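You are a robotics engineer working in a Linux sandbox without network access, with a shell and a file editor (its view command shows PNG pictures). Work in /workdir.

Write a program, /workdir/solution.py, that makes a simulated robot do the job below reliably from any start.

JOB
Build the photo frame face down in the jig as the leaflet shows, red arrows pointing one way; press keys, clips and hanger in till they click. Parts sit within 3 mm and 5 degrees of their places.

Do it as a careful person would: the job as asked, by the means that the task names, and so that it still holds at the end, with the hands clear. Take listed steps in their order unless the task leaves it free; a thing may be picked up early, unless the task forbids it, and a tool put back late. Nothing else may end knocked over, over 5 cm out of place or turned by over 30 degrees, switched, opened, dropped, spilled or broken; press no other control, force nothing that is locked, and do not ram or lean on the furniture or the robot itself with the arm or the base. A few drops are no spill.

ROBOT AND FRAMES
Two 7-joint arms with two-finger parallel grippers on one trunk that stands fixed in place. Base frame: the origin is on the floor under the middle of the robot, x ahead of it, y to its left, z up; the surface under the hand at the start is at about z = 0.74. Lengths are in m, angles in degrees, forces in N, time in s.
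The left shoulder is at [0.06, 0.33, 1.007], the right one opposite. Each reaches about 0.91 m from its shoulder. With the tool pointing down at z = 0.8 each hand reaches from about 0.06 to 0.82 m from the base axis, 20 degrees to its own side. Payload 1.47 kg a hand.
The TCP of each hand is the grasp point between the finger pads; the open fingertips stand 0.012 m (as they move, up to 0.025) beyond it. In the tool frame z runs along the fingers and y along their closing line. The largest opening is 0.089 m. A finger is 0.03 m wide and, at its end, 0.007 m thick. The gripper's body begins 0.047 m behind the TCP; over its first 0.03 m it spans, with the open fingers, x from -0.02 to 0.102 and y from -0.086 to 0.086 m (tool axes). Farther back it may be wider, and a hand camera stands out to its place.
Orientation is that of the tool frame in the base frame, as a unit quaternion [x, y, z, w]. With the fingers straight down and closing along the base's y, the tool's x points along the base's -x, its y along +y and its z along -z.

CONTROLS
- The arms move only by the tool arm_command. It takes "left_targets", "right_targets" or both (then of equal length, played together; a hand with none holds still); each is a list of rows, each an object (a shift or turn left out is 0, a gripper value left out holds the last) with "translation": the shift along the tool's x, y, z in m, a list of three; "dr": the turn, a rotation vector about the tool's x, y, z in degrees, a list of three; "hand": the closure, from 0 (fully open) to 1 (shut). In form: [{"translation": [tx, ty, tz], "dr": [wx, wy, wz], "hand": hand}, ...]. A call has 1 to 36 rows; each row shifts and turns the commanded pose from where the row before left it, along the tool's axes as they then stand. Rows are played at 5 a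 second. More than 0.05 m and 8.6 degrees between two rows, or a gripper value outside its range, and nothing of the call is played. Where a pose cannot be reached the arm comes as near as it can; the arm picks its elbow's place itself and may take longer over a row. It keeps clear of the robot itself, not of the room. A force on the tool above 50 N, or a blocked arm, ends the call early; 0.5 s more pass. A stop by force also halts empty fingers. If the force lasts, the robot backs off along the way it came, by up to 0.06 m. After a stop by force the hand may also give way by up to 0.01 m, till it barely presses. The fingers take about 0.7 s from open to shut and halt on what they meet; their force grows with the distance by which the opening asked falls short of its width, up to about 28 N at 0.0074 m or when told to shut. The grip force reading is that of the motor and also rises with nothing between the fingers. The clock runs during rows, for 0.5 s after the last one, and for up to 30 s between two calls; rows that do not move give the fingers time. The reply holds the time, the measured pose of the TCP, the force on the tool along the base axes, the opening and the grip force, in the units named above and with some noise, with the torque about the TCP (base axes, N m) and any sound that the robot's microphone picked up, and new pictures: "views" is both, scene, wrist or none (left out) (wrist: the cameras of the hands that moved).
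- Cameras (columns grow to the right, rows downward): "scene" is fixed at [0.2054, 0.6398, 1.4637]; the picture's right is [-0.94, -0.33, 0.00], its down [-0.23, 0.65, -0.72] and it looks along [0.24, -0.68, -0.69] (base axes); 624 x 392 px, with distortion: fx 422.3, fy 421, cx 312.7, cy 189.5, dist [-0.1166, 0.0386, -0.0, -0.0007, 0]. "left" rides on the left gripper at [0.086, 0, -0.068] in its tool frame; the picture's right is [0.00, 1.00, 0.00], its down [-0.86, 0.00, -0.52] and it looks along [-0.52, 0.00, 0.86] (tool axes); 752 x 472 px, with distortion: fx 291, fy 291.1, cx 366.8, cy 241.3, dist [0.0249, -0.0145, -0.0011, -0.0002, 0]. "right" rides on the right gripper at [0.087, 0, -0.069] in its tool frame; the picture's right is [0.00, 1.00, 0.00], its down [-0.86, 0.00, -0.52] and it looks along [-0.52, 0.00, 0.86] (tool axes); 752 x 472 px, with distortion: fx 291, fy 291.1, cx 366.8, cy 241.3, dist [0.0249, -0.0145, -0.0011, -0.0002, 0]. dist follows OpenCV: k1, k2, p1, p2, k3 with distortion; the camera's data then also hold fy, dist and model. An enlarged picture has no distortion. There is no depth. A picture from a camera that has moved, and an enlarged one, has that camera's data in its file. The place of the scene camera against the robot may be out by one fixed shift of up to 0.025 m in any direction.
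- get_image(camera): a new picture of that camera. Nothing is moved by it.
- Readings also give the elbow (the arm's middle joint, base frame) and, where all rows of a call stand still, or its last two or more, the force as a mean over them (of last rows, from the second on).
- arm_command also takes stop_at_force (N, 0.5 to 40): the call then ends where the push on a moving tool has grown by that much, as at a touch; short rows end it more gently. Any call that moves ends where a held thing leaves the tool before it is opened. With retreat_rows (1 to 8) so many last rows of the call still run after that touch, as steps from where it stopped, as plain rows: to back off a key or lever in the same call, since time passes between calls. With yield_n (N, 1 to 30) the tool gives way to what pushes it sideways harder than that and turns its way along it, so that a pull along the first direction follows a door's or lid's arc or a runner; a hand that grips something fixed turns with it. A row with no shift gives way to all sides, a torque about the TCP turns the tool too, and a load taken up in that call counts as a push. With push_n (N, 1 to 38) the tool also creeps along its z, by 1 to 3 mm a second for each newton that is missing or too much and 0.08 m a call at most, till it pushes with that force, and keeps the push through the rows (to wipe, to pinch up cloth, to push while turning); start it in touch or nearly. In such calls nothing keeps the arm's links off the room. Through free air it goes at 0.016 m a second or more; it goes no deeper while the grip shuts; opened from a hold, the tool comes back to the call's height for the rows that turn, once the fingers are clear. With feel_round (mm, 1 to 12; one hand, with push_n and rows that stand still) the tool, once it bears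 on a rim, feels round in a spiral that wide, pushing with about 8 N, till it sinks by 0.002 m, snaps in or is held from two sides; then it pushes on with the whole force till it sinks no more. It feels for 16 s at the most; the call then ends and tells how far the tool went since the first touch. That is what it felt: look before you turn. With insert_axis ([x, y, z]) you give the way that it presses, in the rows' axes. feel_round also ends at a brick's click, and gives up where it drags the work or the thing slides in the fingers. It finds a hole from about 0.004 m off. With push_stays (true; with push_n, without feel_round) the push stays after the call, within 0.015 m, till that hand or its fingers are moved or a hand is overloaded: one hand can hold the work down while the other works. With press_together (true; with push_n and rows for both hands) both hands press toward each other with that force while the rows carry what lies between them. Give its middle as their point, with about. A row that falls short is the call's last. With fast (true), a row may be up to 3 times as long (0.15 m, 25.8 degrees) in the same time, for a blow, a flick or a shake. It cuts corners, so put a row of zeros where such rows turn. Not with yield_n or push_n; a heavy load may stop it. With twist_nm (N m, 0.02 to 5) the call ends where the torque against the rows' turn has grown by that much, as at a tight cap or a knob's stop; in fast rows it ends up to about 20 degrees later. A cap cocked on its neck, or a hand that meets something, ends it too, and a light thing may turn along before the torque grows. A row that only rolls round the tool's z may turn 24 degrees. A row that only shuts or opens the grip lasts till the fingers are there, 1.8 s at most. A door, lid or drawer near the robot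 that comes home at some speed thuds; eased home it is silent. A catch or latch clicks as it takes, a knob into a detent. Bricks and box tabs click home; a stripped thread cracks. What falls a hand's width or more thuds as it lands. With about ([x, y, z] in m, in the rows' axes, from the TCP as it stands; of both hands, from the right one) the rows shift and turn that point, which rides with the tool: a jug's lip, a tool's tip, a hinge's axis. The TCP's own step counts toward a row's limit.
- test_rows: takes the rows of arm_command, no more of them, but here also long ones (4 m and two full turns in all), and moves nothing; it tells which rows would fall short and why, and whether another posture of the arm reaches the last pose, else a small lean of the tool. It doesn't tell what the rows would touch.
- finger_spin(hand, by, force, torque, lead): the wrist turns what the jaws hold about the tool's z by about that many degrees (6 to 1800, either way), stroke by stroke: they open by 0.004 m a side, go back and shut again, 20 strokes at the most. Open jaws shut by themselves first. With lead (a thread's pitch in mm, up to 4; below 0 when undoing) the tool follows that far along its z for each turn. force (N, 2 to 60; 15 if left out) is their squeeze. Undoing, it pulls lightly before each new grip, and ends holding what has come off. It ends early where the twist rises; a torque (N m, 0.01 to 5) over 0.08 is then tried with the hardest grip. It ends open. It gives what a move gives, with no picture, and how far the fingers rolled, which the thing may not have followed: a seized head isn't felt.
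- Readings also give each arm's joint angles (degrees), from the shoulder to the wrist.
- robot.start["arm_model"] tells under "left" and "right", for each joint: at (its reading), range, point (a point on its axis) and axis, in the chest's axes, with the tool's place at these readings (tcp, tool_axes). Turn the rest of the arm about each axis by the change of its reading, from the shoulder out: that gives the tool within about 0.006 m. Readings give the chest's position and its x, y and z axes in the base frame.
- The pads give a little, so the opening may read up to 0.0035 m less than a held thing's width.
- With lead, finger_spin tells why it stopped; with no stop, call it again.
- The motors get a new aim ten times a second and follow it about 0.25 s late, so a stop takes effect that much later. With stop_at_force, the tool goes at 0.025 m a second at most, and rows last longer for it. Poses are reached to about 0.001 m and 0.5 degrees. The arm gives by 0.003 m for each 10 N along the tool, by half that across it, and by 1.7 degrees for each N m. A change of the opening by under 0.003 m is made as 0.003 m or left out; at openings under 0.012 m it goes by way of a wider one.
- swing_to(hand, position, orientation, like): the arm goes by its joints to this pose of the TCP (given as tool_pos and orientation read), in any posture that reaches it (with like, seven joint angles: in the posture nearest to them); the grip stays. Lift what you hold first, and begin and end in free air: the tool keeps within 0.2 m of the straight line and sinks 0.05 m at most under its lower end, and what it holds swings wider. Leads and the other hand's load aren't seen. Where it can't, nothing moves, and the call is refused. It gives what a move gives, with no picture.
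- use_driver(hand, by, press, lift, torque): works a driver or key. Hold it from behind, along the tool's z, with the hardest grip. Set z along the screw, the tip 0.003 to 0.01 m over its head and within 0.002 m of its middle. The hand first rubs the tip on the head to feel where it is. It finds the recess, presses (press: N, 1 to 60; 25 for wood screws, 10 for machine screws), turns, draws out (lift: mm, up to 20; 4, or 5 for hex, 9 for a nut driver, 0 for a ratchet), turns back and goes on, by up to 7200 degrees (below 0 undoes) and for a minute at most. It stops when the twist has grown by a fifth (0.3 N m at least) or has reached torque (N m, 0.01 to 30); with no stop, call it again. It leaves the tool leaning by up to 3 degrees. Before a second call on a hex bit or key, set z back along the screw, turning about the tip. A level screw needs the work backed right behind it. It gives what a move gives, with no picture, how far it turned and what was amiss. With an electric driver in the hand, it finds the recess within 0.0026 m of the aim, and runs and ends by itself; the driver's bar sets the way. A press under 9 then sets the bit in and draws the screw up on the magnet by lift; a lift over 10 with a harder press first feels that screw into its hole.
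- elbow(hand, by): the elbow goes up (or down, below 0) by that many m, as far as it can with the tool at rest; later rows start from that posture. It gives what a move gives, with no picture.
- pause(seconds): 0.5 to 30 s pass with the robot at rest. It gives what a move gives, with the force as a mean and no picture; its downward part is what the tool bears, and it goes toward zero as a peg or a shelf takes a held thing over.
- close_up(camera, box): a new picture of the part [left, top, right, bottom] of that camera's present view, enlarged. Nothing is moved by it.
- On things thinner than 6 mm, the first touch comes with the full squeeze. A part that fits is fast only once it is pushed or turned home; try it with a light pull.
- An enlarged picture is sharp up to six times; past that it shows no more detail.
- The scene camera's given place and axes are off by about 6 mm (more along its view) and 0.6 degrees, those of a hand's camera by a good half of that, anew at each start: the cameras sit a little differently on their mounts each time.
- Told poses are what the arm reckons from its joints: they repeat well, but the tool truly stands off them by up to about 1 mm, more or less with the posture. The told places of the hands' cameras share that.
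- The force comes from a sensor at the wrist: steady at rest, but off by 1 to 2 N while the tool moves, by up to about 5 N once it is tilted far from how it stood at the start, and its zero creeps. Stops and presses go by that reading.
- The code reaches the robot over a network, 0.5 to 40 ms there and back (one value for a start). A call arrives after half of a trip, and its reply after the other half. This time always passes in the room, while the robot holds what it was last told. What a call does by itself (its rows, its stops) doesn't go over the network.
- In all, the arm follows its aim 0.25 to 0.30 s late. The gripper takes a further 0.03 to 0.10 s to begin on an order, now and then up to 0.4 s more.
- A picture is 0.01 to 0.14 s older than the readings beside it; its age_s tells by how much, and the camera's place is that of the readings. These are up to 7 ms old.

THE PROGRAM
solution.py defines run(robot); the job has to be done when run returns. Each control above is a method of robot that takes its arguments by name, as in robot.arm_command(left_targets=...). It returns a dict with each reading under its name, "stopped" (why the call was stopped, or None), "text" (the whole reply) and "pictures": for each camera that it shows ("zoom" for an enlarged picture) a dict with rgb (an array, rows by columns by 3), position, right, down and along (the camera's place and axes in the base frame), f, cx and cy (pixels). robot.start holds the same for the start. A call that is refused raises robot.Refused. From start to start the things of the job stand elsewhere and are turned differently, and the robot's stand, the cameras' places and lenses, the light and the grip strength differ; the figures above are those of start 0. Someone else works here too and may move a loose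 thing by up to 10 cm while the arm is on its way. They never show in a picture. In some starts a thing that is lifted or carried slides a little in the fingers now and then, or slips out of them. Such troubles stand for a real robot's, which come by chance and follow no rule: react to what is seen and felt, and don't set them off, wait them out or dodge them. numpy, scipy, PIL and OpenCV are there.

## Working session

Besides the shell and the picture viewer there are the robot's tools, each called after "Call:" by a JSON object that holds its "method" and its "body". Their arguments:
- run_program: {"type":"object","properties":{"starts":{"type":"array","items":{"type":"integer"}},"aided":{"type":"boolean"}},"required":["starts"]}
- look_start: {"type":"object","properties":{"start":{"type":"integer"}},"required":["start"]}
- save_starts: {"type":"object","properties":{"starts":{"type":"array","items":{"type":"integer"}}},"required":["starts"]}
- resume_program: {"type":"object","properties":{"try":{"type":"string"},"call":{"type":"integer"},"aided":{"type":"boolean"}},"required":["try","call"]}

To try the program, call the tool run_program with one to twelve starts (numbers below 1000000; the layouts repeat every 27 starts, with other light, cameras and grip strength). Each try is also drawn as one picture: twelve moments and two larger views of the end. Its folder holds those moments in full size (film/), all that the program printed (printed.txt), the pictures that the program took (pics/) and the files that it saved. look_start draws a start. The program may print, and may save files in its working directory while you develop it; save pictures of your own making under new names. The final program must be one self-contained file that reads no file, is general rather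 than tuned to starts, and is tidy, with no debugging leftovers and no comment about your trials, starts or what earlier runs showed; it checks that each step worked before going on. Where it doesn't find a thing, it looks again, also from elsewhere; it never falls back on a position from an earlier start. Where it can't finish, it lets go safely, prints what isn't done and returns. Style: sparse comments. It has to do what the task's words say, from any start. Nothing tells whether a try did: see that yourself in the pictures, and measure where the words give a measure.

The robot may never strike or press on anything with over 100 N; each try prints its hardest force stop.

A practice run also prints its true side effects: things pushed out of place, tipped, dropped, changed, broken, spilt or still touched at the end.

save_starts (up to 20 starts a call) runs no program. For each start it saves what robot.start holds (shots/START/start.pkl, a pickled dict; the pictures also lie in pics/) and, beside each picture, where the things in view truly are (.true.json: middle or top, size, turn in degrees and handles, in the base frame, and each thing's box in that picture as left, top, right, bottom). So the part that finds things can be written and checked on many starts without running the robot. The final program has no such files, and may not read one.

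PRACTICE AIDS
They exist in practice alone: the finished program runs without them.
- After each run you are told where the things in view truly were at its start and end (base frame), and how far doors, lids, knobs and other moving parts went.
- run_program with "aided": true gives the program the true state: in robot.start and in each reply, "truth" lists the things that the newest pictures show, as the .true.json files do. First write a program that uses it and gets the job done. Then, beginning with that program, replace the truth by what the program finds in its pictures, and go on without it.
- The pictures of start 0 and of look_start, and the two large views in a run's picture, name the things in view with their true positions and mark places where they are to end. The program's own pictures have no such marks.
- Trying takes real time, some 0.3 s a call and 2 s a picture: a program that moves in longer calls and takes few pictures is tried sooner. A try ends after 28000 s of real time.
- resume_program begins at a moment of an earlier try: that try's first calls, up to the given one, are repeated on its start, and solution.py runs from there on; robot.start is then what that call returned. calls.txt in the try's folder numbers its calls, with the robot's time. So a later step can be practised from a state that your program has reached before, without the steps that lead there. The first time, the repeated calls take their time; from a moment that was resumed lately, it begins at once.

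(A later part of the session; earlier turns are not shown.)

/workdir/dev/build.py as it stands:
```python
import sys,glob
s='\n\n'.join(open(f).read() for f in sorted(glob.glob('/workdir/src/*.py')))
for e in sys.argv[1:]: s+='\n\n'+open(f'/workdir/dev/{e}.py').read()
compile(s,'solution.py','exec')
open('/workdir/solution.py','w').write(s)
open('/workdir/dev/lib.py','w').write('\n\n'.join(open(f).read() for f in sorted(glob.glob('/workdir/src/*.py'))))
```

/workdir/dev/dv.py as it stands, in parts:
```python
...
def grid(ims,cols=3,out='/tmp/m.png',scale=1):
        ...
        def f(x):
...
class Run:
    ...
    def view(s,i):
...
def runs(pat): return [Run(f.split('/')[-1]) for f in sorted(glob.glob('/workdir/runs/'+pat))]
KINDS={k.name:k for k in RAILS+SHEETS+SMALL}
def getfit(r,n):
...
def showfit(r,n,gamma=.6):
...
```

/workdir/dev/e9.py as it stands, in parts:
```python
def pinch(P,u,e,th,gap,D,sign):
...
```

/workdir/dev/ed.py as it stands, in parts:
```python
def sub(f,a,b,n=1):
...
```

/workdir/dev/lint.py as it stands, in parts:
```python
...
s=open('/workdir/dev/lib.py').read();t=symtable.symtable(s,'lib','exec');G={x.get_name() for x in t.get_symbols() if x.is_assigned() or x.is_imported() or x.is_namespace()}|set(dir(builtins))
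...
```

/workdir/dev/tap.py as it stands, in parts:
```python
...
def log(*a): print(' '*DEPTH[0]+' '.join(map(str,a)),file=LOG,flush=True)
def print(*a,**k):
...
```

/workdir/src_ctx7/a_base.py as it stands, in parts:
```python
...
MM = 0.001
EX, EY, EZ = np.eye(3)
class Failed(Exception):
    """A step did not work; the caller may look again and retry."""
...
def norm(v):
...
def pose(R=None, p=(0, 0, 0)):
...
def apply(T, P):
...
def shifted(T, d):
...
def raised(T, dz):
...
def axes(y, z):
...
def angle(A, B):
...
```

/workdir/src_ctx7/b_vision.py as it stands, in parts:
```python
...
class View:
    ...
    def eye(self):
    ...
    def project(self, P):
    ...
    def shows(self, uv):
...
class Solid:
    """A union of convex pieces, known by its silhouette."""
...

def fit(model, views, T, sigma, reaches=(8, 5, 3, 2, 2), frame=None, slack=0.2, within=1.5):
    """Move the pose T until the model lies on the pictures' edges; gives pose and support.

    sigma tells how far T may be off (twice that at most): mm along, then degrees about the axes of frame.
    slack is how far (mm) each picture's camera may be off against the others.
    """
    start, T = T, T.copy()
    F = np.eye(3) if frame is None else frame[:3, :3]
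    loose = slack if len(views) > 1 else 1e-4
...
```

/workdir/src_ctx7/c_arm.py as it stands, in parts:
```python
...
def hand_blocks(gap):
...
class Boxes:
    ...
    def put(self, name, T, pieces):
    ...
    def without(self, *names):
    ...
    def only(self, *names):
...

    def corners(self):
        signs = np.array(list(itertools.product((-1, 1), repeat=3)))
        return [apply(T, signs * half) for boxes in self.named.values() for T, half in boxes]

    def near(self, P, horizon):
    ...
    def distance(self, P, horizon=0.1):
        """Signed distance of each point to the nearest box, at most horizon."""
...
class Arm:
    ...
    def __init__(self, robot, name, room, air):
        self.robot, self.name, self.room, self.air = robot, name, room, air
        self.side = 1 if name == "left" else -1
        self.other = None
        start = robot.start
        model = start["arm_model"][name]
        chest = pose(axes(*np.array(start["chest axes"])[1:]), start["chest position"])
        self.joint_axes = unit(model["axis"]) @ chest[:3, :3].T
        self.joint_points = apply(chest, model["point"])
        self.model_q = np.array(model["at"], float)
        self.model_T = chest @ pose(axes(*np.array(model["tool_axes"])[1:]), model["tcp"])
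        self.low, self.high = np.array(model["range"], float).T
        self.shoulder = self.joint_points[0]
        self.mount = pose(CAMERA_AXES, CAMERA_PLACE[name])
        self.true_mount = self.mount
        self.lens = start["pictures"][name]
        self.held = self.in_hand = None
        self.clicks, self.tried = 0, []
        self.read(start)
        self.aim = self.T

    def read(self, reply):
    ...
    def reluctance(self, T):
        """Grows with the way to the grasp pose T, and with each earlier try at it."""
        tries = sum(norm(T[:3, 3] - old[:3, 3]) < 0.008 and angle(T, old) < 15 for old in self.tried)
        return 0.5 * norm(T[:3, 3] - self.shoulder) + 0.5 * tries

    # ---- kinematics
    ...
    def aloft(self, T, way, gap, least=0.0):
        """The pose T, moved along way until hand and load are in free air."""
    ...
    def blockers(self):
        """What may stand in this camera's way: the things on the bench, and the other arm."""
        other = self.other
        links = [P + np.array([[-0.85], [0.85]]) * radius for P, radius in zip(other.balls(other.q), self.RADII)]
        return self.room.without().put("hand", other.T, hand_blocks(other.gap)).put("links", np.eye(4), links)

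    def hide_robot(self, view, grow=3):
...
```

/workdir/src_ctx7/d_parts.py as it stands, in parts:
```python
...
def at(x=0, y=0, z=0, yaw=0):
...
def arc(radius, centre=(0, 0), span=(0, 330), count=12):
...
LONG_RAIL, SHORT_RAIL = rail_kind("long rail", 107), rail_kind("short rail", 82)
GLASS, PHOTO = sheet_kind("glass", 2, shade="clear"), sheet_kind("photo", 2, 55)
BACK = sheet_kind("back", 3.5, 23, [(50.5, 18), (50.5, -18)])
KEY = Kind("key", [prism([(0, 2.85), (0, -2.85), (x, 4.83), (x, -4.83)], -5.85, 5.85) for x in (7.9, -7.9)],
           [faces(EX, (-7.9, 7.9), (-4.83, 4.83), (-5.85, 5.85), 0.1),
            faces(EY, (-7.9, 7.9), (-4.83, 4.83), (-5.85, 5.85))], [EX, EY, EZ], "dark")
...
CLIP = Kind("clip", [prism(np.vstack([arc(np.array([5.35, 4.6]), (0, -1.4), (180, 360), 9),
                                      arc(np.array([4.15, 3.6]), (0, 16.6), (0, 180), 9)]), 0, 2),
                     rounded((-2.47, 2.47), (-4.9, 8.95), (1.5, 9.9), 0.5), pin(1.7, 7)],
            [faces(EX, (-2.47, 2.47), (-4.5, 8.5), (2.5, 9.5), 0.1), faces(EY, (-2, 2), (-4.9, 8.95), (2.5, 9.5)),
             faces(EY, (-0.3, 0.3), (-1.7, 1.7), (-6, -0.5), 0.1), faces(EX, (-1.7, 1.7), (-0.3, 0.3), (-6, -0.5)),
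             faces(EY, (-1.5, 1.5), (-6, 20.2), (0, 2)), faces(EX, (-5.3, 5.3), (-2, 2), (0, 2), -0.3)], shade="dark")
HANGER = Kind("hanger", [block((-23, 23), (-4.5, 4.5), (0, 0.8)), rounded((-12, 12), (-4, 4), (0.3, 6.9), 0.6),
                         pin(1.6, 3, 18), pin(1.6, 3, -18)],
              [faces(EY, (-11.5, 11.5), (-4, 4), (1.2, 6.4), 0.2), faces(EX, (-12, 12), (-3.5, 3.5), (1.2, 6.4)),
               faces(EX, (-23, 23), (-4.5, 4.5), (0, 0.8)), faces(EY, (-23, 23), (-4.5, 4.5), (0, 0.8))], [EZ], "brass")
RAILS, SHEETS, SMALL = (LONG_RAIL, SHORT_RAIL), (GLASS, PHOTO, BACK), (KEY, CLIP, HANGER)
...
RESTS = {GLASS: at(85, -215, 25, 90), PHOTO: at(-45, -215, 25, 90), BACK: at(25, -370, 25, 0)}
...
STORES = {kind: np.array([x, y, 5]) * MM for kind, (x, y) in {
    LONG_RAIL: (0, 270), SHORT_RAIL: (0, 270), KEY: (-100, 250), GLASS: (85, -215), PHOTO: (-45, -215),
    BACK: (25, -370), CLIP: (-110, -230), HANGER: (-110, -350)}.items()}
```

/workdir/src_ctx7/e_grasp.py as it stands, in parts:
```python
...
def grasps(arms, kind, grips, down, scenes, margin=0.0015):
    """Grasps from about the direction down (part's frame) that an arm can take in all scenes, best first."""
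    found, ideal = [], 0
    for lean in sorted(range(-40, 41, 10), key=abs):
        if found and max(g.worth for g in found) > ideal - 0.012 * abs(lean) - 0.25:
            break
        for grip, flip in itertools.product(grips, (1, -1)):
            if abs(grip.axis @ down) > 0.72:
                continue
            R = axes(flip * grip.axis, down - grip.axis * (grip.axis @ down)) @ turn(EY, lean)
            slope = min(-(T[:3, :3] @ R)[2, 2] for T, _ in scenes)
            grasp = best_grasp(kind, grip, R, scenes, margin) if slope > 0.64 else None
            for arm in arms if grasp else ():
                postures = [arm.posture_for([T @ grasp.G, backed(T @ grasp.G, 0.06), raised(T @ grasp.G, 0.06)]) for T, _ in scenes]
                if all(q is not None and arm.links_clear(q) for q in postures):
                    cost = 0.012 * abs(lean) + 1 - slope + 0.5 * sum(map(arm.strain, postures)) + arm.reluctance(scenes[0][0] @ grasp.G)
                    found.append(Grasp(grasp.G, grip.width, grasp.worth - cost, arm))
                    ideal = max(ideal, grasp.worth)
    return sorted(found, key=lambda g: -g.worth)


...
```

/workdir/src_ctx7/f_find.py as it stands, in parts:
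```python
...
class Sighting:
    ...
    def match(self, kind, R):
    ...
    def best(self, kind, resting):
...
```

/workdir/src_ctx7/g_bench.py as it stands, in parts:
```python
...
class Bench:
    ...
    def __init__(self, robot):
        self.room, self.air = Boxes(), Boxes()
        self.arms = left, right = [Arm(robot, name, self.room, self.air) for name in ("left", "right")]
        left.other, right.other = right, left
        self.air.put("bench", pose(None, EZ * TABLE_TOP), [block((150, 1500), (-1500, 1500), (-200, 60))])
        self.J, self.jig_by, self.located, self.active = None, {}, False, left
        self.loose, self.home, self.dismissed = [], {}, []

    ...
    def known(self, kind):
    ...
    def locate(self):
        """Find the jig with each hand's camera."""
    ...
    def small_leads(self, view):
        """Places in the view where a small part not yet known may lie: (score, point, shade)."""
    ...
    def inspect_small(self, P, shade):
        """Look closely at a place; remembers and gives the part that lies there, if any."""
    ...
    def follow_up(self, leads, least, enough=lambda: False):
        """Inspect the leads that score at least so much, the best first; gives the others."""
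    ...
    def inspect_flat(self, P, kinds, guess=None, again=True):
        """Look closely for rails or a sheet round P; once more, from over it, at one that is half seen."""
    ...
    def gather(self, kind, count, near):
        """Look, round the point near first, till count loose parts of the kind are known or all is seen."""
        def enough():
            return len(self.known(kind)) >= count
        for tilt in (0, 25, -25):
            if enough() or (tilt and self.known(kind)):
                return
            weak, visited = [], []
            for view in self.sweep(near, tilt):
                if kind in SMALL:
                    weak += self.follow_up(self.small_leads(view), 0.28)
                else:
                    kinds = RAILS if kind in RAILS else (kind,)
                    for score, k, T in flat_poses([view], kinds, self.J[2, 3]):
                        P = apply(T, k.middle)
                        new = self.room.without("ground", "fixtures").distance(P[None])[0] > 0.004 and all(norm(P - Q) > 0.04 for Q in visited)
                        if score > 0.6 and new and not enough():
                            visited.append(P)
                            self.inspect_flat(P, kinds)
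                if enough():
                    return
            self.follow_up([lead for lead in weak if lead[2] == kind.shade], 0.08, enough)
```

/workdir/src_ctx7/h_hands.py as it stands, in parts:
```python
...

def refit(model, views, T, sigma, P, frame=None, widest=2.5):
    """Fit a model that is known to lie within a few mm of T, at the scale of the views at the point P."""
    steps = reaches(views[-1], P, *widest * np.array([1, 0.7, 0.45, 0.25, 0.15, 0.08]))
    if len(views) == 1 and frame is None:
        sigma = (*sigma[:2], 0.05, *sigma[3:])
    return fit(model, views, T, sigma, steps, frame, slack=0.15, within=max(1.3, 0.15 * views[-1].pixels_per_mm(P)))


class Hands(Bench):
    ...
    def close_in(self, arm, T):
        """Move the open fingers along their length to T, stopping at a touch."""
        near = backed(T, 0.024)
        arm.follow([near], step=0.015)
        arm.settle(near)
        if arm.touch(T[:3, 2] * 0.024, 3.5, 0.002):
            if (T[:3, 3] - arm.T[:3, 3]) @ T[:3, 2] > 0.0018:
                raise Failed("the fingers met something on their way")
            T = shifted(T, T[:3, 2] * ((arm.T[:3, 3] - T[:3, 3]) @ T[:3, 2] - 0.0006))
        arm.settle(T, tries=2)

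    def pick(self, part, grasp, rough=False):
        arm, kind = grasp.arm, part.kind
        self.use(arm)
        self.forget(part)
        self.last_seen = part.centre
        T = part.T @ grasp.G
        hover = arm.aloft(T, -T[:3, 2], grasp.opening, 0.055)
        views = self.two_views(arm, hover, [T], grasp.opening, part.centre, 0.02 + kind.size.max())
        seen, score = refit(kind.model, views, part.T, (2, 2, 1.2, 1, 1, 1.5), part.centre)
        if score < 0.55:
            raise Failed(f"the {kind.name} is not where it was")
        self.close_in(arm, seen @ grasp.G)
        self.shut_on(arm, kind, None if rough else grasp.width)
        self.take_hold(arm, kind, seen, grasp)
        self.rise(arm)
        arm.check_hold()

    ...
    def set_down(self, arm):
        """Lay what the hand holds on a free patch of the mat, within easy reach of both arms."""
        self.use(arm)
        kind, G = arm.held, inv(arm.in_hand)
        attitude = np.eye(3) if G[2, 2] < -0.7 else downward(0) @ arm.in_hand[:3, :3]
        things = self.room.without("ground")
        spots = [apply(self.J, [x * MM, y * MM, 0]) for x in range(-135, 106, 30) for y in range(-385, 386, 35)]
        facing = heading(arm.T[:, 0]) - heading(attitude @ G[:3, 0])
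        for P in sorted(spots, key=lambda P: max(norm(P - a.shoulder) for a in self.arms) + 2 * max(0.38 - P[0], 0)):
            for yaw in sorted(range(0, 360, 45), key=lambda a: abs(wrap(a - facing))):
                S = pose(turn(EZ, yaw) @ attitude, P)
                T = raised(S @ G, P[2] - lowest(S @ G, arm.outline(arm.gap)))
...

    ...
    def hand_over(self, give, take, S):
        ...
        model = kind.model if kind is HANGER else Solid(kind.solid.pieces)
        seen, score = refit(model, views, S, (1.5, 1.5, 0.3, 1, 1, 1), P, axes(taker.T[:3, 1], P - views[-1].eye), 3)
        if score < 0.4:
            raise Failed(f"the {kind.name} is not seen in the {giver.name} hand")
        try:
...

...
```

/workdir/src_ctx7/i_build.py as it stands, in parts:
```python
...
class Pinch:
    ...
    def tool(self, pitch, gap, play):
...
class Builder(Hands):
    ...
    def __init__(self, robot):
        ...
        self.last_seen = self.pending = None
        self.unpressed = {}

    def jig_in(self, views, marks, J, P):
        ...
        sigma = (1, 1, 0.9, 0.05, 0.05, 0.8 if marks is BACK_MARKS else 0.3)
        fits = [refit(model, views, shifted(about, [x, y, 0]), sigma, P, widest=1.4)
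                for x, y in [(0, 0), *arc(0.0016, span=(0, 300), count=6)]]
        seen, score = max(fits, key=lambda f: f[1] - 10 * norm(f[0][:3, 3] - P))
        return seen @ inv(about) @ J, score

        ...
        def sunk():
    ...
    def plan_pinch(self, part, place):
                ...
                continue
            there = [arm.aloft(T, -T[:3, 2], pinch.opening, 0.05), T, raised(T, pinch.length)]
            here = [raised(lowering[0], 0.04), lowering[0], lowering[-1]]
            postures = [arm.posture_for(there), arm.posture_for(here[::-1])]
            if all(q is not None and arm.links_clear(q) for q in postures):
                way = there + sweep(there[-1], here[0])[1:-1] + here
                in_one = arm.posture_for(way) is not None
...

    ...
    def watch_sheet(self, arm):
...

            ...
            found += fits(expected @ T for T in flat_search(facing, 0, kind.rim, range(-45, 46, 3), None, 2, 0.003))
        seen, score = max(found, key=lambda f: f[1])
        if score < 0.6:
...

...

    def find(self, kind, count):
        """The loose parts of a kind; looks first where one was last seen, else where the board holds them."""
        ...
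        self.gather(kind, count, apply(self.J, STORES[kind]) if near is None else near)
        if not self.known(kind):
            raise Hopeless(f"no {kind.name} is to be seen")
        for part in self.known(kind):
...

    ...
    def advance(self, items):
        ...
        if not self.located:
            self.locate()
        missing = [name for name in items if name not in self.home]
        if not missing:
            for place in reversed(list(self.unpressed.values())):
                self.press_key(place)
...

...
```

View /tmp/m.png

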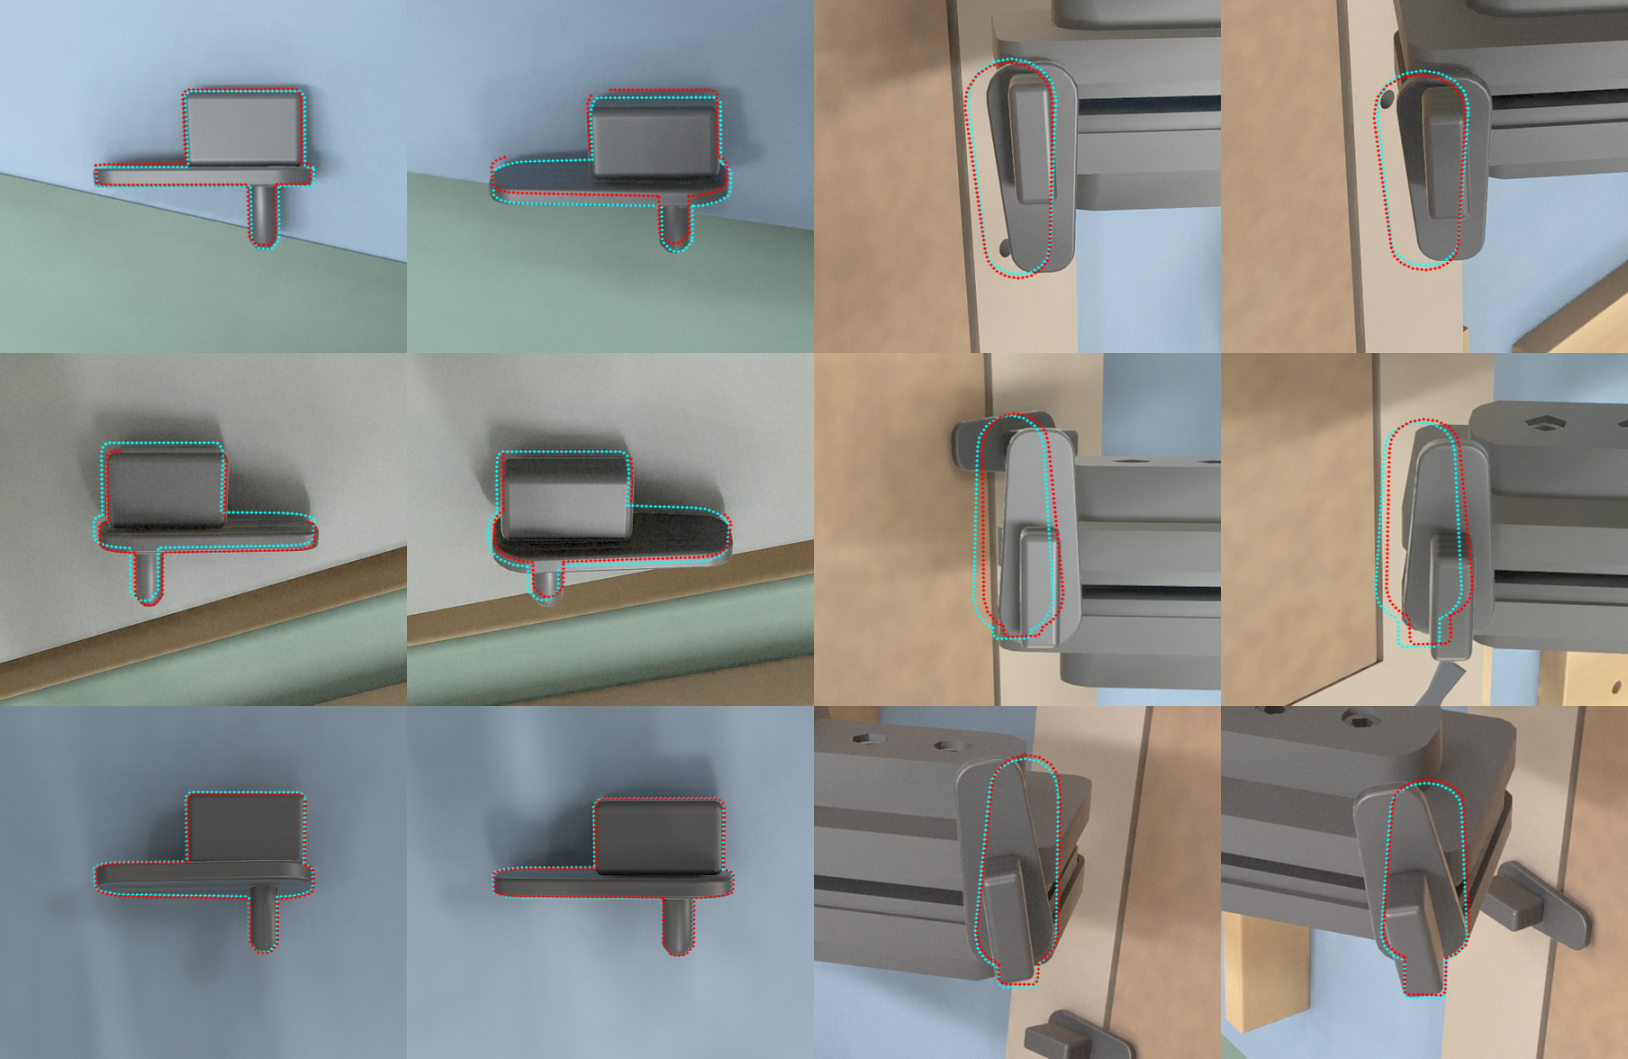

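```bash
cd /workdir; cat > dev/t2.py <<'E'
from dv import *
import re,time
NAMES={'key':'bow tie key','clip':'back clip','hanger':'toothed brass hanger'}
def err(r,vs,kind,T):
    l=[t for t in r.true.get(vs[-1].d['index']) or [] if t['name']==NAMES[kind.name]]
    if not l: return np.full(3,np.nan)
    return min(((apply(T,kind.middle)-t['centre'])*1000 for t in l),key=norm)
E=[]
for r in runs('028*'):
    L=open(r.dir+'/log.txt').read().split('\n')
    for i,l in enumerate(L):
        if re.match(r' *> pick .*<(key|clip|hanger)',l):
            m=next((re.match(r' *fit(\d+) (\w+)',x) for x in L[i+1:i+6] if re.match(r' *fit',x)),None)
            if not m: continue
            kind=KINDS[m[2]];model,vs,T,S,sc=getfit(r,int(m[1]));P=apply(T,kind.middle)
            t=time.time();best=(T,0);n=0
            for x,y in [(0,0),*arc(.0013,span=(0,300),count=6)]:
                n+=1;best=max(best,refit(model,vs,shifted(T,[x,y,0]),(1,1,.8,1,1,1.5),P,None,1.3),key=lambda f:f[1])
                if best[1]>.93: break
            a,b=err(r,vs,kind,S),err(r,vs,kind,best[0]);E.append((*a,*b,sc,best[1]))
            if norm(a-b)>.5: print(r.name,m[1],kind.name,'%.2f %.2f'%(sc,best[1]),a.round(1),b.round(1),n,'%.1fs'%(time.time()-t))
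E=np.array(E);print(len(E),np.nanmean(E,0),np.nanstd(E,0),np.nanmax(abs(E),0),E[:,7].min())
E
python3 dev/t2.py
```

```text
028_start113 99 key 0.85 0.97 [ 0.4 -0.5 -0.2] [-0.  -0.1  0.4] 4 0.1s
028_start113 101 key 0.90 0.94 [ 0.  -0.2  0.9] [-0.2  0.   1.3] 1 0.0s
028_start113 103 key 0.83 0.94 [ 0.5 -0.4 -0.4] [ 0.1 -0.1 -0.1] 1 0.0s
028_start113 105 key 0.83 0.92 [ 0.1 -0.3  0.7] [-0.3  0.   1.3] 7 0.2s
028_start113 107 key 0.89 0.94 [ 0.2 -0.3  0.1] [-0.1 -0.   0.8] 1 0.0s
028_start113 109 key 0.88 0.93 [ 0.3 -0.5  0.3] [-0.1 -0.2  0.9] 1 0.0s
028_start116 154 clip 0.83 0.84 [-0.4  0.4 -2.7] [-0.2  0.6 -0.4] 7 0.2s
028_start116 202 hanger 0.63 0.66 [-0.1 -2.6 -2.1] [ 0.1 -1.5 -2.4] 7 0.2s
028_start119 335 clip 0.61 0.85 [-0.   0.7 -2.1] [0.1 0.2 0.3] 7 0.2s
028_start119 350 clip 0.87 0.89 [ 0.   1.1 -3.8] [-0.6  0.  -1.3] 7 0.2s
122 [-0.04 -0.16 -0.27 -0.05 -0.14 -0.18  0.9   0.91] [0.56 0.55 0.81 0.55 0.5  0.68 0.07 0.06] [2.03 2.56 3.83 2.01 1.55 2.44 0.98 0.99] 0.6394315736753934
```

```bash
cd /workdir && grep -n -B12 -A12 '!!! Looking again: the fingers met' runs/028_start116/log.txt | cut -c1-200 | grep -v 'direct_grasp\|handover_grasps'; cat > dev/t2.py <<'E'
from dv import *
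r=Run('028_start116');ims=showfit(r,202)+showfit(r,203)
grid(ims,2,scale=.8)
E
python3 dev/t2.py
```

```text
585- push True [1.0, 2.1, 22.7] [ 0.1  0.1 -1.4] [ 3.2 -0.6  1. ]
586-< put_small True 0.5s
587-> gather #1262 hanger 1 [-110. -350.    5.]
588- # 1264 l swing_to [] [ 299.8  499.9 1020.2] [0.8, -0.1, -1.3] 0.0109 
589- > inspect_small #1268 [ -33. -445.   -4.] brass
590- < inspect_small <hanger [ -32. -446.   -7.] up [ 0.   -0.64  0.77] err [-0.5 -0.6 -2.3] tilt 40/138 yaw 180/-180.0> 10.1s
591-< gather None 10.9s
594-> pick #1279 <hanger [ -32. -446.   -7.] up [-0.    0.64  0.77] err [-0.5 -0.6 -2.3] tilt 40/138 yaw -0/-180.0> <G right w24.0 0.29 z[ 0.  0. -1.] in[15.    0.   28.32]>
595- fit202 hanger [v169 v170] 0.63 [ 0.38 -1.94  0.24] [ 2.   -0.21 -0.08] err [-0.1 -2.6 -2.1] tilt 42/138 yaw -0/-180.0
596- # 1291 r  [3.5] [ 414.5 -587.4  774.3] [-0.8, -2.0, -0.3] 0.0296 stopped in row 12 (right hand): the force on the tool changed by as much as was asked
597:!!! Looking again: the fingers met something on their way.
598-> inspect_small #1294 [ -32. -446.   -7.] brass
599-< inspect_small <hanger [ -31. -446.   -5.] up [ 0.   -0.72 -0.69] err [-0.2 -0.4 -0.4] tilt 134/135 yaw 180/-180.0> 10.9s
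600-> gather #1304 hanger 1 [ -32. -446.   -7.]
605-> pick #1304 <hanger [ -31. -446.   -5.] up [ 0.   -0.72 -0.69] err [-0.2 -0.4 -0.4] tilt 134/135 yaw 180/-180.0> <G right w46.0 1.79 z[0.   0.72 0.69] in[ 6.29  0.   19.39]>
606- fit203 hanger [v174 v175] 0.85 [-0.39 -0.04 -0.15] [-2.    0.13 -0.02] err [-0.6 -0.4 -0.5] tilt 132/135 yaw 180/-180.0
607- # 1316 r  [3.5] [ 413.8 -581.5  764.3] [-0.6, -0.1, -0.5] 0.0515 
608- shut 0.0461 [-0.8 -0.3 -0.6]
609-> hand_over #1320 <G right w46.0 1.79 z[0.   0.72 0.69] in[ 6.29  0.   19.39]> <G left w8.0 1.95 z[ 0.  0. -1.] in[ 3.    0.   26.37]> T[ 477. -134.  883.]
```

View /tmp/m.png

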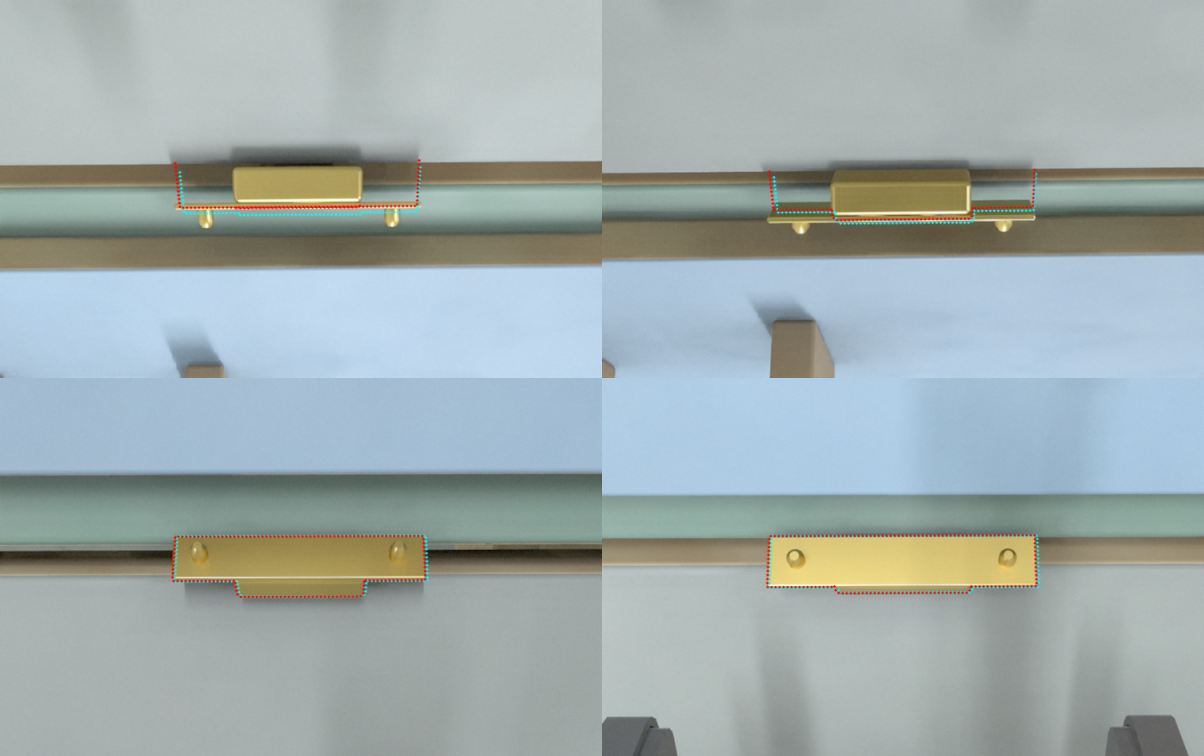

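```bash
cd /workdir && cat > dev/t2.py <<'E'
from dv import *
import re,time
NAMES={'key':'bow tie key','clip':'back clip','hanger':'toothed brass hanger'}
def err(r,vs,kind,T):
    l=[t for t in r.true.get(vs[-1].d['index']) or [] if t['name']==NAMES[kind.name]]
    if not l: return np.full(3,np.nan)
    return min(((apply(T,kind.middle)-t['centre'])*1000 for t in l),key=norm)
for r in runs('028*'):
    L=open(r.dir+'/log.txt').read().split('\n');o=[]
    for i,l in enumerate(L):
        if re.match(r' *> hand_over',l):
            m=next((re.match(r' *fit(\d+) (\w+)',x) for x in L[i+1:i+8] if re.match(r' *fit',x)),None)
            if not m: continue
            kind=KINDS[m[2]];model,vs,T,S,sc=getfit(r,int(m[1]));P=apply(T,kind.middle)
            model=kind.model if kind is HANGER else Solid(kind.solid.pieces)
            G=vs[-1].d['other'][0];F=axes(vs[-1].tool[:3,1],P-vs[-1].eye)
            best=(S,sc,0,0)
            for a in (0,-8,8,-16,16) if kind is CLIP else (0,):
              for d in (0,-2,2):
                if best[1]>.75: break
                T0=shifted(T@at(yaw=a),G[:3,2]*d*MM);f=refit(model,vs,T0,(1,1,.3,1,1,2),P,F,1.5)
                if f[1]>best[1]+.05: best=(*f,a,d)
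            a,b=err(r,vs,kind,S),err(r,vs,kind,best[0])
            if best[1]>sc: print(r.name,m[1],kind.name,'%.2f %.2f'%(sc,best[1]),a.round(1),b.round(1),best[2:])
            else: o.append('%s %.2f/%.1f'%(kind.name[0],sc,norm(a)))
    print(r.name,*o)
E
python3 dev/t2.py
```

```text
028_start111
028_start113 k 0.91/1.2
028_start115 k 0.91/0.1 k 0.90/0.8 c 0.82/0.4 c 0.87/1.3 c 0.85/1.4 c 0.82/0.6 h 0.79/0.3
028_start116 155 clip 0.38 0.85 [-0.3  2.1 -1.2] [-0.1 -0.2  0.7] (0, -2)
028_start116 k 0.97/0.3 k 0.87/1.0 c 0.88/1.0 c 0.88/1.2 c 0.90/0.6 c 0.89/1.0 h 0.79/0.9
028_start117 k 0.97/0.9 k 0.99/0.9
028_start118 k 0.97/1.0 k 0.94/0.9 k 0.91/1.5 k 0.95/0.7 k 0.86/1.0
028_start119 351 clip 0.33 0.43 [ 1.9  0.1 -3. ] [ 0.6  0.  -1.9] (-16, 0)
028_start119 367 hanger 0.64 0.70 [ 0.7 -0.6  1.2] [0.4 2.2 1.4] (0, 2)
028_start119 c 0.70/2.2 c 0.86/1.2 c 0.83/0.9 c 0.87/1.4 c 0.87/1.3
028_start120 c 0.89/0.8 c 0.87/1.0 c 0.89/1.1 c 0.87/1.3
028_start121 156 clip 0.36 0.83 [ 0.9  0.4 -3.3] [ 1.1 -1.1 -1.3] (8, 0)
028_start121 c 0.84/1.1 c 0.88/1.1 c 0.80/0.4 c 0.87/2.0
028_start122 k 0.98/1.1 k 0.98/1.4 k 0.98/1.8 c 0.84/1.0 c 0.88/1.3 c 0.81/0.6 c 0.87/1.0
028_start123 k 0.94/1.1 k 0.92/1.0 k 0.93/1.0 k 0.98/0.9 c 0.82/0.4 c 0.88/0.5 c 0.87/0.6 c 0.88/0.8
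028_start129 c 0.85/2.6 c 0.87/2.7 c 0.87/3.0
```

```bash
cd /workdir && diff -rq src src_ctx7; cat dev/ed.py; cat > dev/t2.py <<'E'
from ed import *
# plan_pinch: skip options with no free air
sub('i_build','''            there = [arm.aloft(T, -T[:3, 2], pinch.opening, 0.05), T, raised(T, pinch.length)]
''','''            try:
                there = [arm.aloft(T, -T[:3, 2], pinch.opening, 0.05), T, raised(T, pinch.length)]
            except NoWay:
                continue
''')
# barred grasps
sub('c_arm','self.clicks, self.tried = 0, []','self.clicks, self.tried, self.hindered = 0, [], []')
sub('c_arm','''        """Grows with the way to the grasp pose T, and with each earlier try at it."""
        tries = sum(norm(T[:3, 3] - old[:3, 3]) < 0.008 and angle(T, old) < 15 for old in self.tried)
        return 0.5 * norm(T[:3, 3] - self.shoulder) + 0.5 * tries
''','''        """Grows with the way to the grasp pose T and with each try at it; endless once it was hindered twice."""
        tries, hindered = [sum(norm(T[:3, 3] - old[:3, 3]) < 0.008 and angle(T, old) < 15 for old in poses)
                           for poses in (self.tried, self.hindered)]
        return np.inf if hindered > 1 else 0.5 * (norm(T[:3, 3] - self.shoulder) + tries + hindered)
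''')
sub('e_grasp','''            for arm in arms if grasp else ():
                postures''','''            for arm in [a for a in arms if grasp and a.reluctance(scenes[0][0] @ grasp.G) < np.inf]:
                postures''')
sub('h_hands','''> 0.0018:
                raise Failed("the fingers met''','''> 0.0018:
                arm.hindered.append(T)
                raise Failed("the fingers met''')
# ground hides less
sub('c_arm','''        return self.room.without().put("hand", other.T, hand_blocks(other.gap)).put("links", np.eye(4), links)
''','''        boxes = self.room.without().put("ground", pose(None, -EZ * 0.003), self.room.only("ground").corners())
        return boxes.put("hand", other.T, hand_blocks(other.gap)).put("links", np.eye(4), links)
''')
# multi-start fits
sub('h_hands','''        seen, score = refit(kind.model, views, part.T, (2, 2, 1.2, 1, 1, 1.5), part.centre)
        if score < 0.55:
''','''        seen, score = refit(kind.model, views, part.T, (2, 2, 1.2, 1, 1, 1.5), part.centre)
        for T in around(part.T, 0.0013):
            if score < 0.93:
                rival = refit(kind.model, views, T, (1, 1, 0.8, 1, 1, 1.5), part.centre, widest=1.3)
                seen, score = best_of([(seen, score), rival])
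        if score < 0.55:
''')
sub('h_hands','''        seen, score = refit(model, views, S, (1.5, 1.5, 0.3, 1, 1, 1), P, axes(taker.T[:3, 1], P - views[-1].eye), 3)
        if score < 0.4:
''','''        frame = axes(taker.T[:3, 1], P - views[-1].eye)
        seen, score = refit(model, views, S, (1.5, 1.5, 0.3, 1, 1, 1), P, frame, 3)
        if score < 0.55:
            seen, score = best_of(refit(model, views, shifted(S @ at(yaw=a), giver.T[:3, 2] * d), (1, 1, 0.3, 1, 1, 2), P, frame, 1.5)
                                  for a in (0, -8, 8, -16, 16) for d in (0, -0.002, 0.002))
        if score < 0.55:
''')
sub('h_hands','''def refit(model''','''def around(T, radius):
    return [T] + [shifted(T, [x, y, 0]) for x, y in arc(radius, span=(0, 300), count=6)]


def best_of(fits):
    return max(fits, key=lambda found: found[1])


def refit(model''')
sub('i_build','''        fits = [refit(model, views, shifted(about, [x, y, 0]), sigma, P, widest=1.4)
                for x, y in [(0, 0), *arc(0.0016, span=(0, 300), count=6)]]
''','''        fits = [refit(model, views, T, sigma, P, widest=1.4) for T in around(about, 0.0016)]
''')
sub('i_build','seen, score = max(found, key=lambda f: f[1])','seen, score = best_of(found)')
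E
python3 dev/t2.py; sed -n 1,60p src/b_vision.py; grep -n 'key=lambda f: f\[1\]' src/*.py
```

```text
def sub(f,a,b,n=1):
    f='/workdir/'+f;s=open(f).read();assert a in s,(f,a);open(f,'w').write(s.replace(a,b) if n==0 else s.replace(a,b,n))
def cut(f,a,b,new):
    f='/workdir/'+f;s=open(f).read();i=s.index(a);j=s.index(b,i);open(f,'w').write(s[:i]+new+s[j:])
# ---------------------------------------------------------------- pictures and model fitting

def camera_pose(pic):
    U, _, V = np.linalg.svd(np.column_stack([pic["right"], pic["down"], pic["along"]]))
    return pose(U @ V, pic["position"])


def sample(image, uv):
    flat = np.asarray(uv, np.float32).reshape(-1, 2)
    if not len(flat):
        return np.zeros(np.shape(uv)[:-1] + image.shape[2:], image.dtype)
    grid = np.resize(flat, (-(-len(flat) // 512), 512, 2))
    out = cv2.remap(image, grid, None, cv2.INTER_LINEAR, borderMode=cv2.BORDER_REPLICATE)
    return out.reshape((-1,) + image.shape[2:])[:len(flat)].reshape(np.shape(uv)[:-1] + image.shape[2:])


def disc(radius):
    return cv2.getStructuringElement(cv2.MORPH_ELLIPSE, (2 * int(radius) + 1,) * 2)


class View:
    """An undistorted picture, its camera's pose, and the pixels that the robot hides."""

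    def __init__(self, pic, C, tool=None, gap=None):
        self.f, self.c = pic["f"], np.array([pic["cx"], pic["cy"]])
        self.rgb = np.ascontiguousarray(pic["rgb"])
        if pic.get("dist") is not None:
            K = np.array([[self.f, 0, self.c[0]], [0, pic.get("fy", self.f), self.c[1]], [0, 0, 1]])
            plain = K.copy()
            plain[1, 1] = self.f
            maps = cv2.initUndistortRectifyMap(K, np.array(pic["dist"], float), None, plain,
                                               self.rgb.shape[1::-1], cv2.CV_32FC1)
            self.rgb = cv2.remap(self.rgb, *maps, cv2.INTER_CUBIC, borderMode=cv2.BORDER_REPLICATE)
        self.C, self.tool, self.gap = C, tool, gap
        self.hidden = np.ones(self.rgb.shape[:2], np.uint8)
        self.hidden[5:-5, 5:-5] = 0
        self.blockers = None
        self._smooth = None

    @property
    def eye(self):
        return self.C[:3, 3]

    @property
    def smooth(self):
        if self._smooth is None:
            self._smooth = cv2.GaussianBlur(self.rgb.astype(np.float32), (0, 0), 0.9)
        return self._smooth

    def local(self, P):
        return (np.asarray(P, float) - self.eye) @ self.C[:3, :3]

    def project(self, P):
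        d = self.local(P)
        return d[..., :2] / np.maximum(d[..., 2:], 0.005) * self.f + self.c

    def ray(self, uv):
        d = (np.asarray(uv, float) - self.c) / self.f
        return unit(np.concatenate([d, np.ones_like(d[..., :1])], -1) @ self.C[:3, :3].T)

src/c_arm.py:550:            best = max(best, found, key=lambda f: f[1])
src/f_find.py:90:        best = max(best, fit(kind.model, views, start, (5, 5, 6, 10, 8, 3), reaches, frame=T, slack=0.4), key=lambda f: f[1])
src/f_find.py:206:            best = max(best, fit(kind.model, self.views, T, (3, 3, 3, 15, 15, 15), reaches, within=0.15 * per_mm), key=lambda f: f[1])
src/g_bench.py:189:                    best = max(best, (*sighting.best(kind, resting), kind), key=lambda f: f[1])
src/i_build.py:71:        seen, score = max(fits, key=lambda f: f[1] - 10 * norm(f[0][:3, 3] - P))
src/i_build.py:337:        seen, score = max(found, key=lambda f: f[1])Traceback (most recent call last):
  File "/workdir/dev/t2.py", line 3, in <module>
    sub('i_build','''            there = [arm.aloft(T, -T[:3, 2], pinch.opening, 0.05), T, raised(T, pinch.length)]
    ~~~^^^^^^^^^^^^^^^^^^^^^^^^^^^^^^^^^^^^^^^^^^^^^^^^^^^^^^^^^^^^^^^^^^^^^^^^^^^^^^^^^^^^^^^^^^^^^^^^^^^^^^^^^^^^
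    ''','''            try:
    ^^^^^^^^^^^^^^^^^^^^^^^
    ...<2 lines>...
                    continue
                    ^^^^^^^^
    ''')
    ^^^^
  File "/workdir/dev/ed.py", line 2, in sub
    f='/workdir/'+f;s=open(f).read();assert a in s,(f,a);open(f,'w').write(s.replace(a,b) if n==0 else s.replace(a,b,n))
                      ~~~~^^^
FileNotFoundError: [Errno 2] No such file or directory: '/workdir/i_build'
```

```bash
cd /workdir && cat > dev/ed.py <<'E'
def path(f): return '/workdir/'+(f if '.' in f else f'src/{f}.py')
def sub(f,a,b,n=1):
    f=path(f);s=open(f).read();assert a in s,(f,a);open(f,'w').write(s.replace(a,b) if n==0 else s.replace(a,b,n))
def cut(f,a,b,new):
    f=path(f);s=open(f).read();i=s.index(a);j=s.index(b,i);open(f,'w').write(s[:i]+new+s[j:])
E
python3 dev/t2.py && cat > dev/t2.py <<'E'
from ed import *
sub('c_arm','''        boxes = self.room.without().put("ground", pose(None, -EZ * 0.003), self.room.only("ground").corners())
        return boxes.put("hand"''','''        return self.room.sunk("ground", 0.003).put("hand"''')
sub('c_arm','''    def corners(self):''','''    def sunk(self, name, depth):
        boxes = self.without()
        boxes.named[name] = [(raised(T, -depth), half) for T, half in self.named.get(name, ())]
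        return boxes

    def corners(self):''')
# best_of lives with fit
sub('h_hands','''def best_of(fits):
    return max(fits, key=lambda found: found[1])


''','')
sub('b_vision','''def fit(model, views''','''def best_of(fits):
    return max(fits, key=lambda found: found[1])


def fit(model, views''')
sub('c_arm','best = max(best, found, key=lambda f: f[1])','best = best_of([best, found])')
sub('f_find','best = max(best, fit(kind.model, views, start, (5, 5, 6, 10, 8, 3), reaches, frame=T, slack=0.4), key=lambda f: f[1])','best = best_of([best, fit(kind.model, views, start, (5, 5, 6, 10, 8, 3), reaches, frame=T, slack=0.4)])')
sub('f_find','best = max(best, fit(kind.model, self.views, T, (3, 3, 3, 15, 15, 15), reaches, within=0.15 * per_mm), key=lambda f: f[1])','best = best_of([best, fit(kind.model, self.views, T, (3, 3, 3, 15, 15, 15), reaches, within=0.15 * per_mm)])')
sub('g_bench','best = max(best, (*sighting.best(kind, resting), kind), key=lambda f: f[1])','best = best_of([best, (*sighting.best(kind, resting), kind)])')
# surveyed spots
sub('g_bench','self.loose, self.home, self.dismissed = [], {}, []','self.loose, self.home, self.dismissed, self.surveys = [], {}, [], []')
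sub('g_bench','''                    weak += self.follow_up(self.small_leads(view), 0.28)
''','''                    weak += self.follow_up(self.small_leads(view), 0.28)
                    self.surveys.append(view)
''')
sub('h_hands','''        for P in sorted(spots, key=lambda P: max(norm(P - a.shoulder) for a in self.arms) + 2 * max(0.38 - P[0], 0)):
''','''
        def cost(P):
            patch = P + arc(0.03 + kind.size.max() / 3) @ np.eye(2, 3)
            unseen = not np.any([view.shows(view.project(patch)) for view in self.surveys], 0).all()
            return max(norm(P - a.shoulder) for a in self.arms) + 2 * max(0.38 - P[0], 0) + 0.3 * unseen
        for P in sorted(spots, key=cost):
''')
# stock
cut('i_build','''    def find(self, kind, count):''','''        if not self.known(kind):
            raise Hopeless''','''    def take_stock(self):
        """Find the parts that the hands will work among first."""
        for kind in RAILS:
            self.gather(kind, 2, apply(self.J, STORES[kind]))
        for kind in SHEETS:
            self.inspect_flat(apply(self.J @ RESTS[kind], kind.middle), (kind,), self.J @ RESTS[kind])
            self.gather(kind, 1, apply(self.J, STORES[kind]))
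        self.gather(KEY, 4, apply(self.J, STORES[KEY]))
        self.stocked = True

    def find(self, kind, count):
        """The loose parts of a kind; looks first where one was last seen, else where the board holds them."""
        near, self.last_seen, before = self.last_seen, None, list(self.loose)
        if kind in SMALL and near is not None and self.room.only(*self.loose, *self.home).distance(near[None])[0] > 0.003:
            self.inspect_small(near, kind.shade)
        if kind in SHEETS and not self.known(kind):
            self.inspect_flat(apply(self.J @ RESTS[kind], kind.middle), (kind,), self.J @ RESTS[kind])
        self.gather(kind, count, apply(self.J, STORES[kind]) if near is None else near)
''')
sub('i_build','''        self.unpressed = {}
''','''        self.stocked, self.unpressed = False, {}
''')
sub('i_build','''            self.locate()
        missing''','''            self.locate()
        if not self.stocked:
            self.take_stock()
        missing''')
# simpler: stock through find
cut('i_build','''    def take_stock(self):''','''    def find(self, kind, count):''','''    def take_stock(self):
        """Find the parts that the hands will first have to work among."""
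        for kind, count in ((LONG_RAIL, 2), (SHORT_RAIL, 2), (GLASS, 1), (PHOTO, 1), (BACK, 1), (KEY, 4)):
            self.find(kind, count)
        self.stocked = True

''')
E
python3 dev/t2.py && python3 dev/build.py tap && python3 dev/lint.py
for p in "119 does not go in" "118 did not close" ; do set -- $p; r=$1; shift; grep -n -B16 -A8 "!!!.*$*" runs/028_start$r/log.txt | grep -v 'direct_grasp\|handover_grasps\|swing_to\|\[4\] ' | sed 's/stopped in row \([0-9]*\) (.* hand): the force on the tool changed by as much as was asked/STOP\1/' | cut -c1-240; done
```

```text
unused run
unused run
no attr set() | lines 2448 longest 144
410-> put_small #840 left T[  0. -61.  30.]
411- fit303 marks [v126 v127] 0.98 [-0.02 -1.04  0.53] [-0.1   0.01  0.15] 
412- fit304 marks [v126 v127] 0.98 [-1.6  -1.05  0.53] [-0.1   0.01  0.15] 
413- fit307 marks [v126 v127] 0.98 [ 1.56 -1.04  0.53] [-0.1   0.01  0.15] 
414- fit308 marks [v126 v127] 0.98 [0.77 0.33 0.53] [-0.1   0.01  0.15] 
415- fit309 marks [v126 v127] 0.98 [-0.81  0.33  0.53] [-0.1   0.01  0.15] 
416- fit310 clip [v128] 0.79 [-0.2   0.08 -0.04] [-0.09 -0.3   0.01] err [ 0.   0.5 -1.1] tilt 1/1 yaw 1/-179.0
418- pecks clip left 1 [ 0.4 -0.4  4.5]
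419- # 851 l  [13] [495.8 -86.8 811.5] [-0.2, 0.8, 14.3] 0.0047 
420- # 852 l  [22] [495.7 -86.7 811.4] [-0.8, 1.9, 23.1] 0.0047 
421- # 853 l  [30] [495.8 -86.7 811.3] [-2.2, 3.5, 32.9] 0.0047 
422- # 854 l  [38] [496.1 -86.9 811.1] [-2.5, 4.3, 41.7] 0.0047 
423- # 855 l  [1] [495.8 -86.8 811.5] [-0.1, -0.3, 0.6] 0.0047 
424- push False [-2.5, 4.3, 41.7] [-0.4  0.4 -0.3] [-0.1 -0.3  0.6]
425-< put_small False 0.3s
426:!!! Looking again: the clip does not go in.
427-> set_down #857 left
428- # 860 l  [2.5] [419.4 115.  782.8] [0.1, 0.0, 0.9] 0.0047 STOP19
429-> inspect_small #863 [-75. 144.   9.] dark
430-< inspect_small <clip [-62. 153.   5.] up [-0.96 -0.06 -0.27] err [-0.4 -0.9 -0.3] tilt 106/106 yaw -147/35.0> 15.0s
431-> gather #873 clip 4 [-75. 144.   9.]
276-# 670 r  [2] [ 403.3 -148.   803.8] [0.0, -1.0, 0.5] 0.0 STOP17
277-# 671 r  [3] [ 403.3 -148.   803.6] [0.0, -1.0, 3.7] 0.0 
278-heights right [0.99] lean 0
279-> gather #673 key 1 [-100.  250.    5.]
284-> pick #673 <key [-70. 445.  -2.] up [-1. -0. -0.] err [ 0.   0.4 -0.4] tilt 90/90 yaw 157/173.0> <G left w9.7 0.48 z[0.98 0.   0.17] in[-16.     0.    24.86]>
285- fit108 key [v115 v116] 0.91 [ 0.28 -0.09  0.46] [-0.47 -0.01  0.01] err [0.3 0.4 0.1] tilt 90/90 yaw -120/173.0
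286- # 686 l  [3.5] [427.  384.5 769.6] [-0.6, -0.1, -0.2] 0.0155 
287- shut 0.0096 [-0.4 -0.1 -0.1]
288-> hand_over #690 <G left w9.7 0.48 z[0.98 0.   0.17] in[-16.     0.    24.86]> <G right w15.8 1.48 z[ 0.  0. -1.] in[ 6.    0.   26.34]> T[474. -80. 861.]
289- fit109 key [v117 v118] 0.91 [-1.99 -1.21 -0.38] [-1.55  0.23 -2.  ] err [ 0.4 -1.4  0.4] tilt 50/130 yaw -86/-144.0
290- # 702 r  [3.5] [ 482.1 -101.3  881.5] [0.0, -0.6, 0.0] 0.0207 
291- shut 0.0 [-0.3 -3.2  3. ]
292:!!! Looking again: the fingers did not close on the key.
293-> set_down #708 left
294- # 713 l  [2.5] [420.2  73.6 782.8] [-0.7, 0.2, 0.6] 0.0096 STOP19
295-> inspect_small #716 [-75. 140.   9.] dark
296-< inspect_small <key [-74. 143.   9.] up [-1. -0.  0.] err [ 0.1  0.7 -0.1] tilt 90/90 yaw -165/180.0> 1.5s
297-> gather #727 key 1 [-75. 140.   9.]
```

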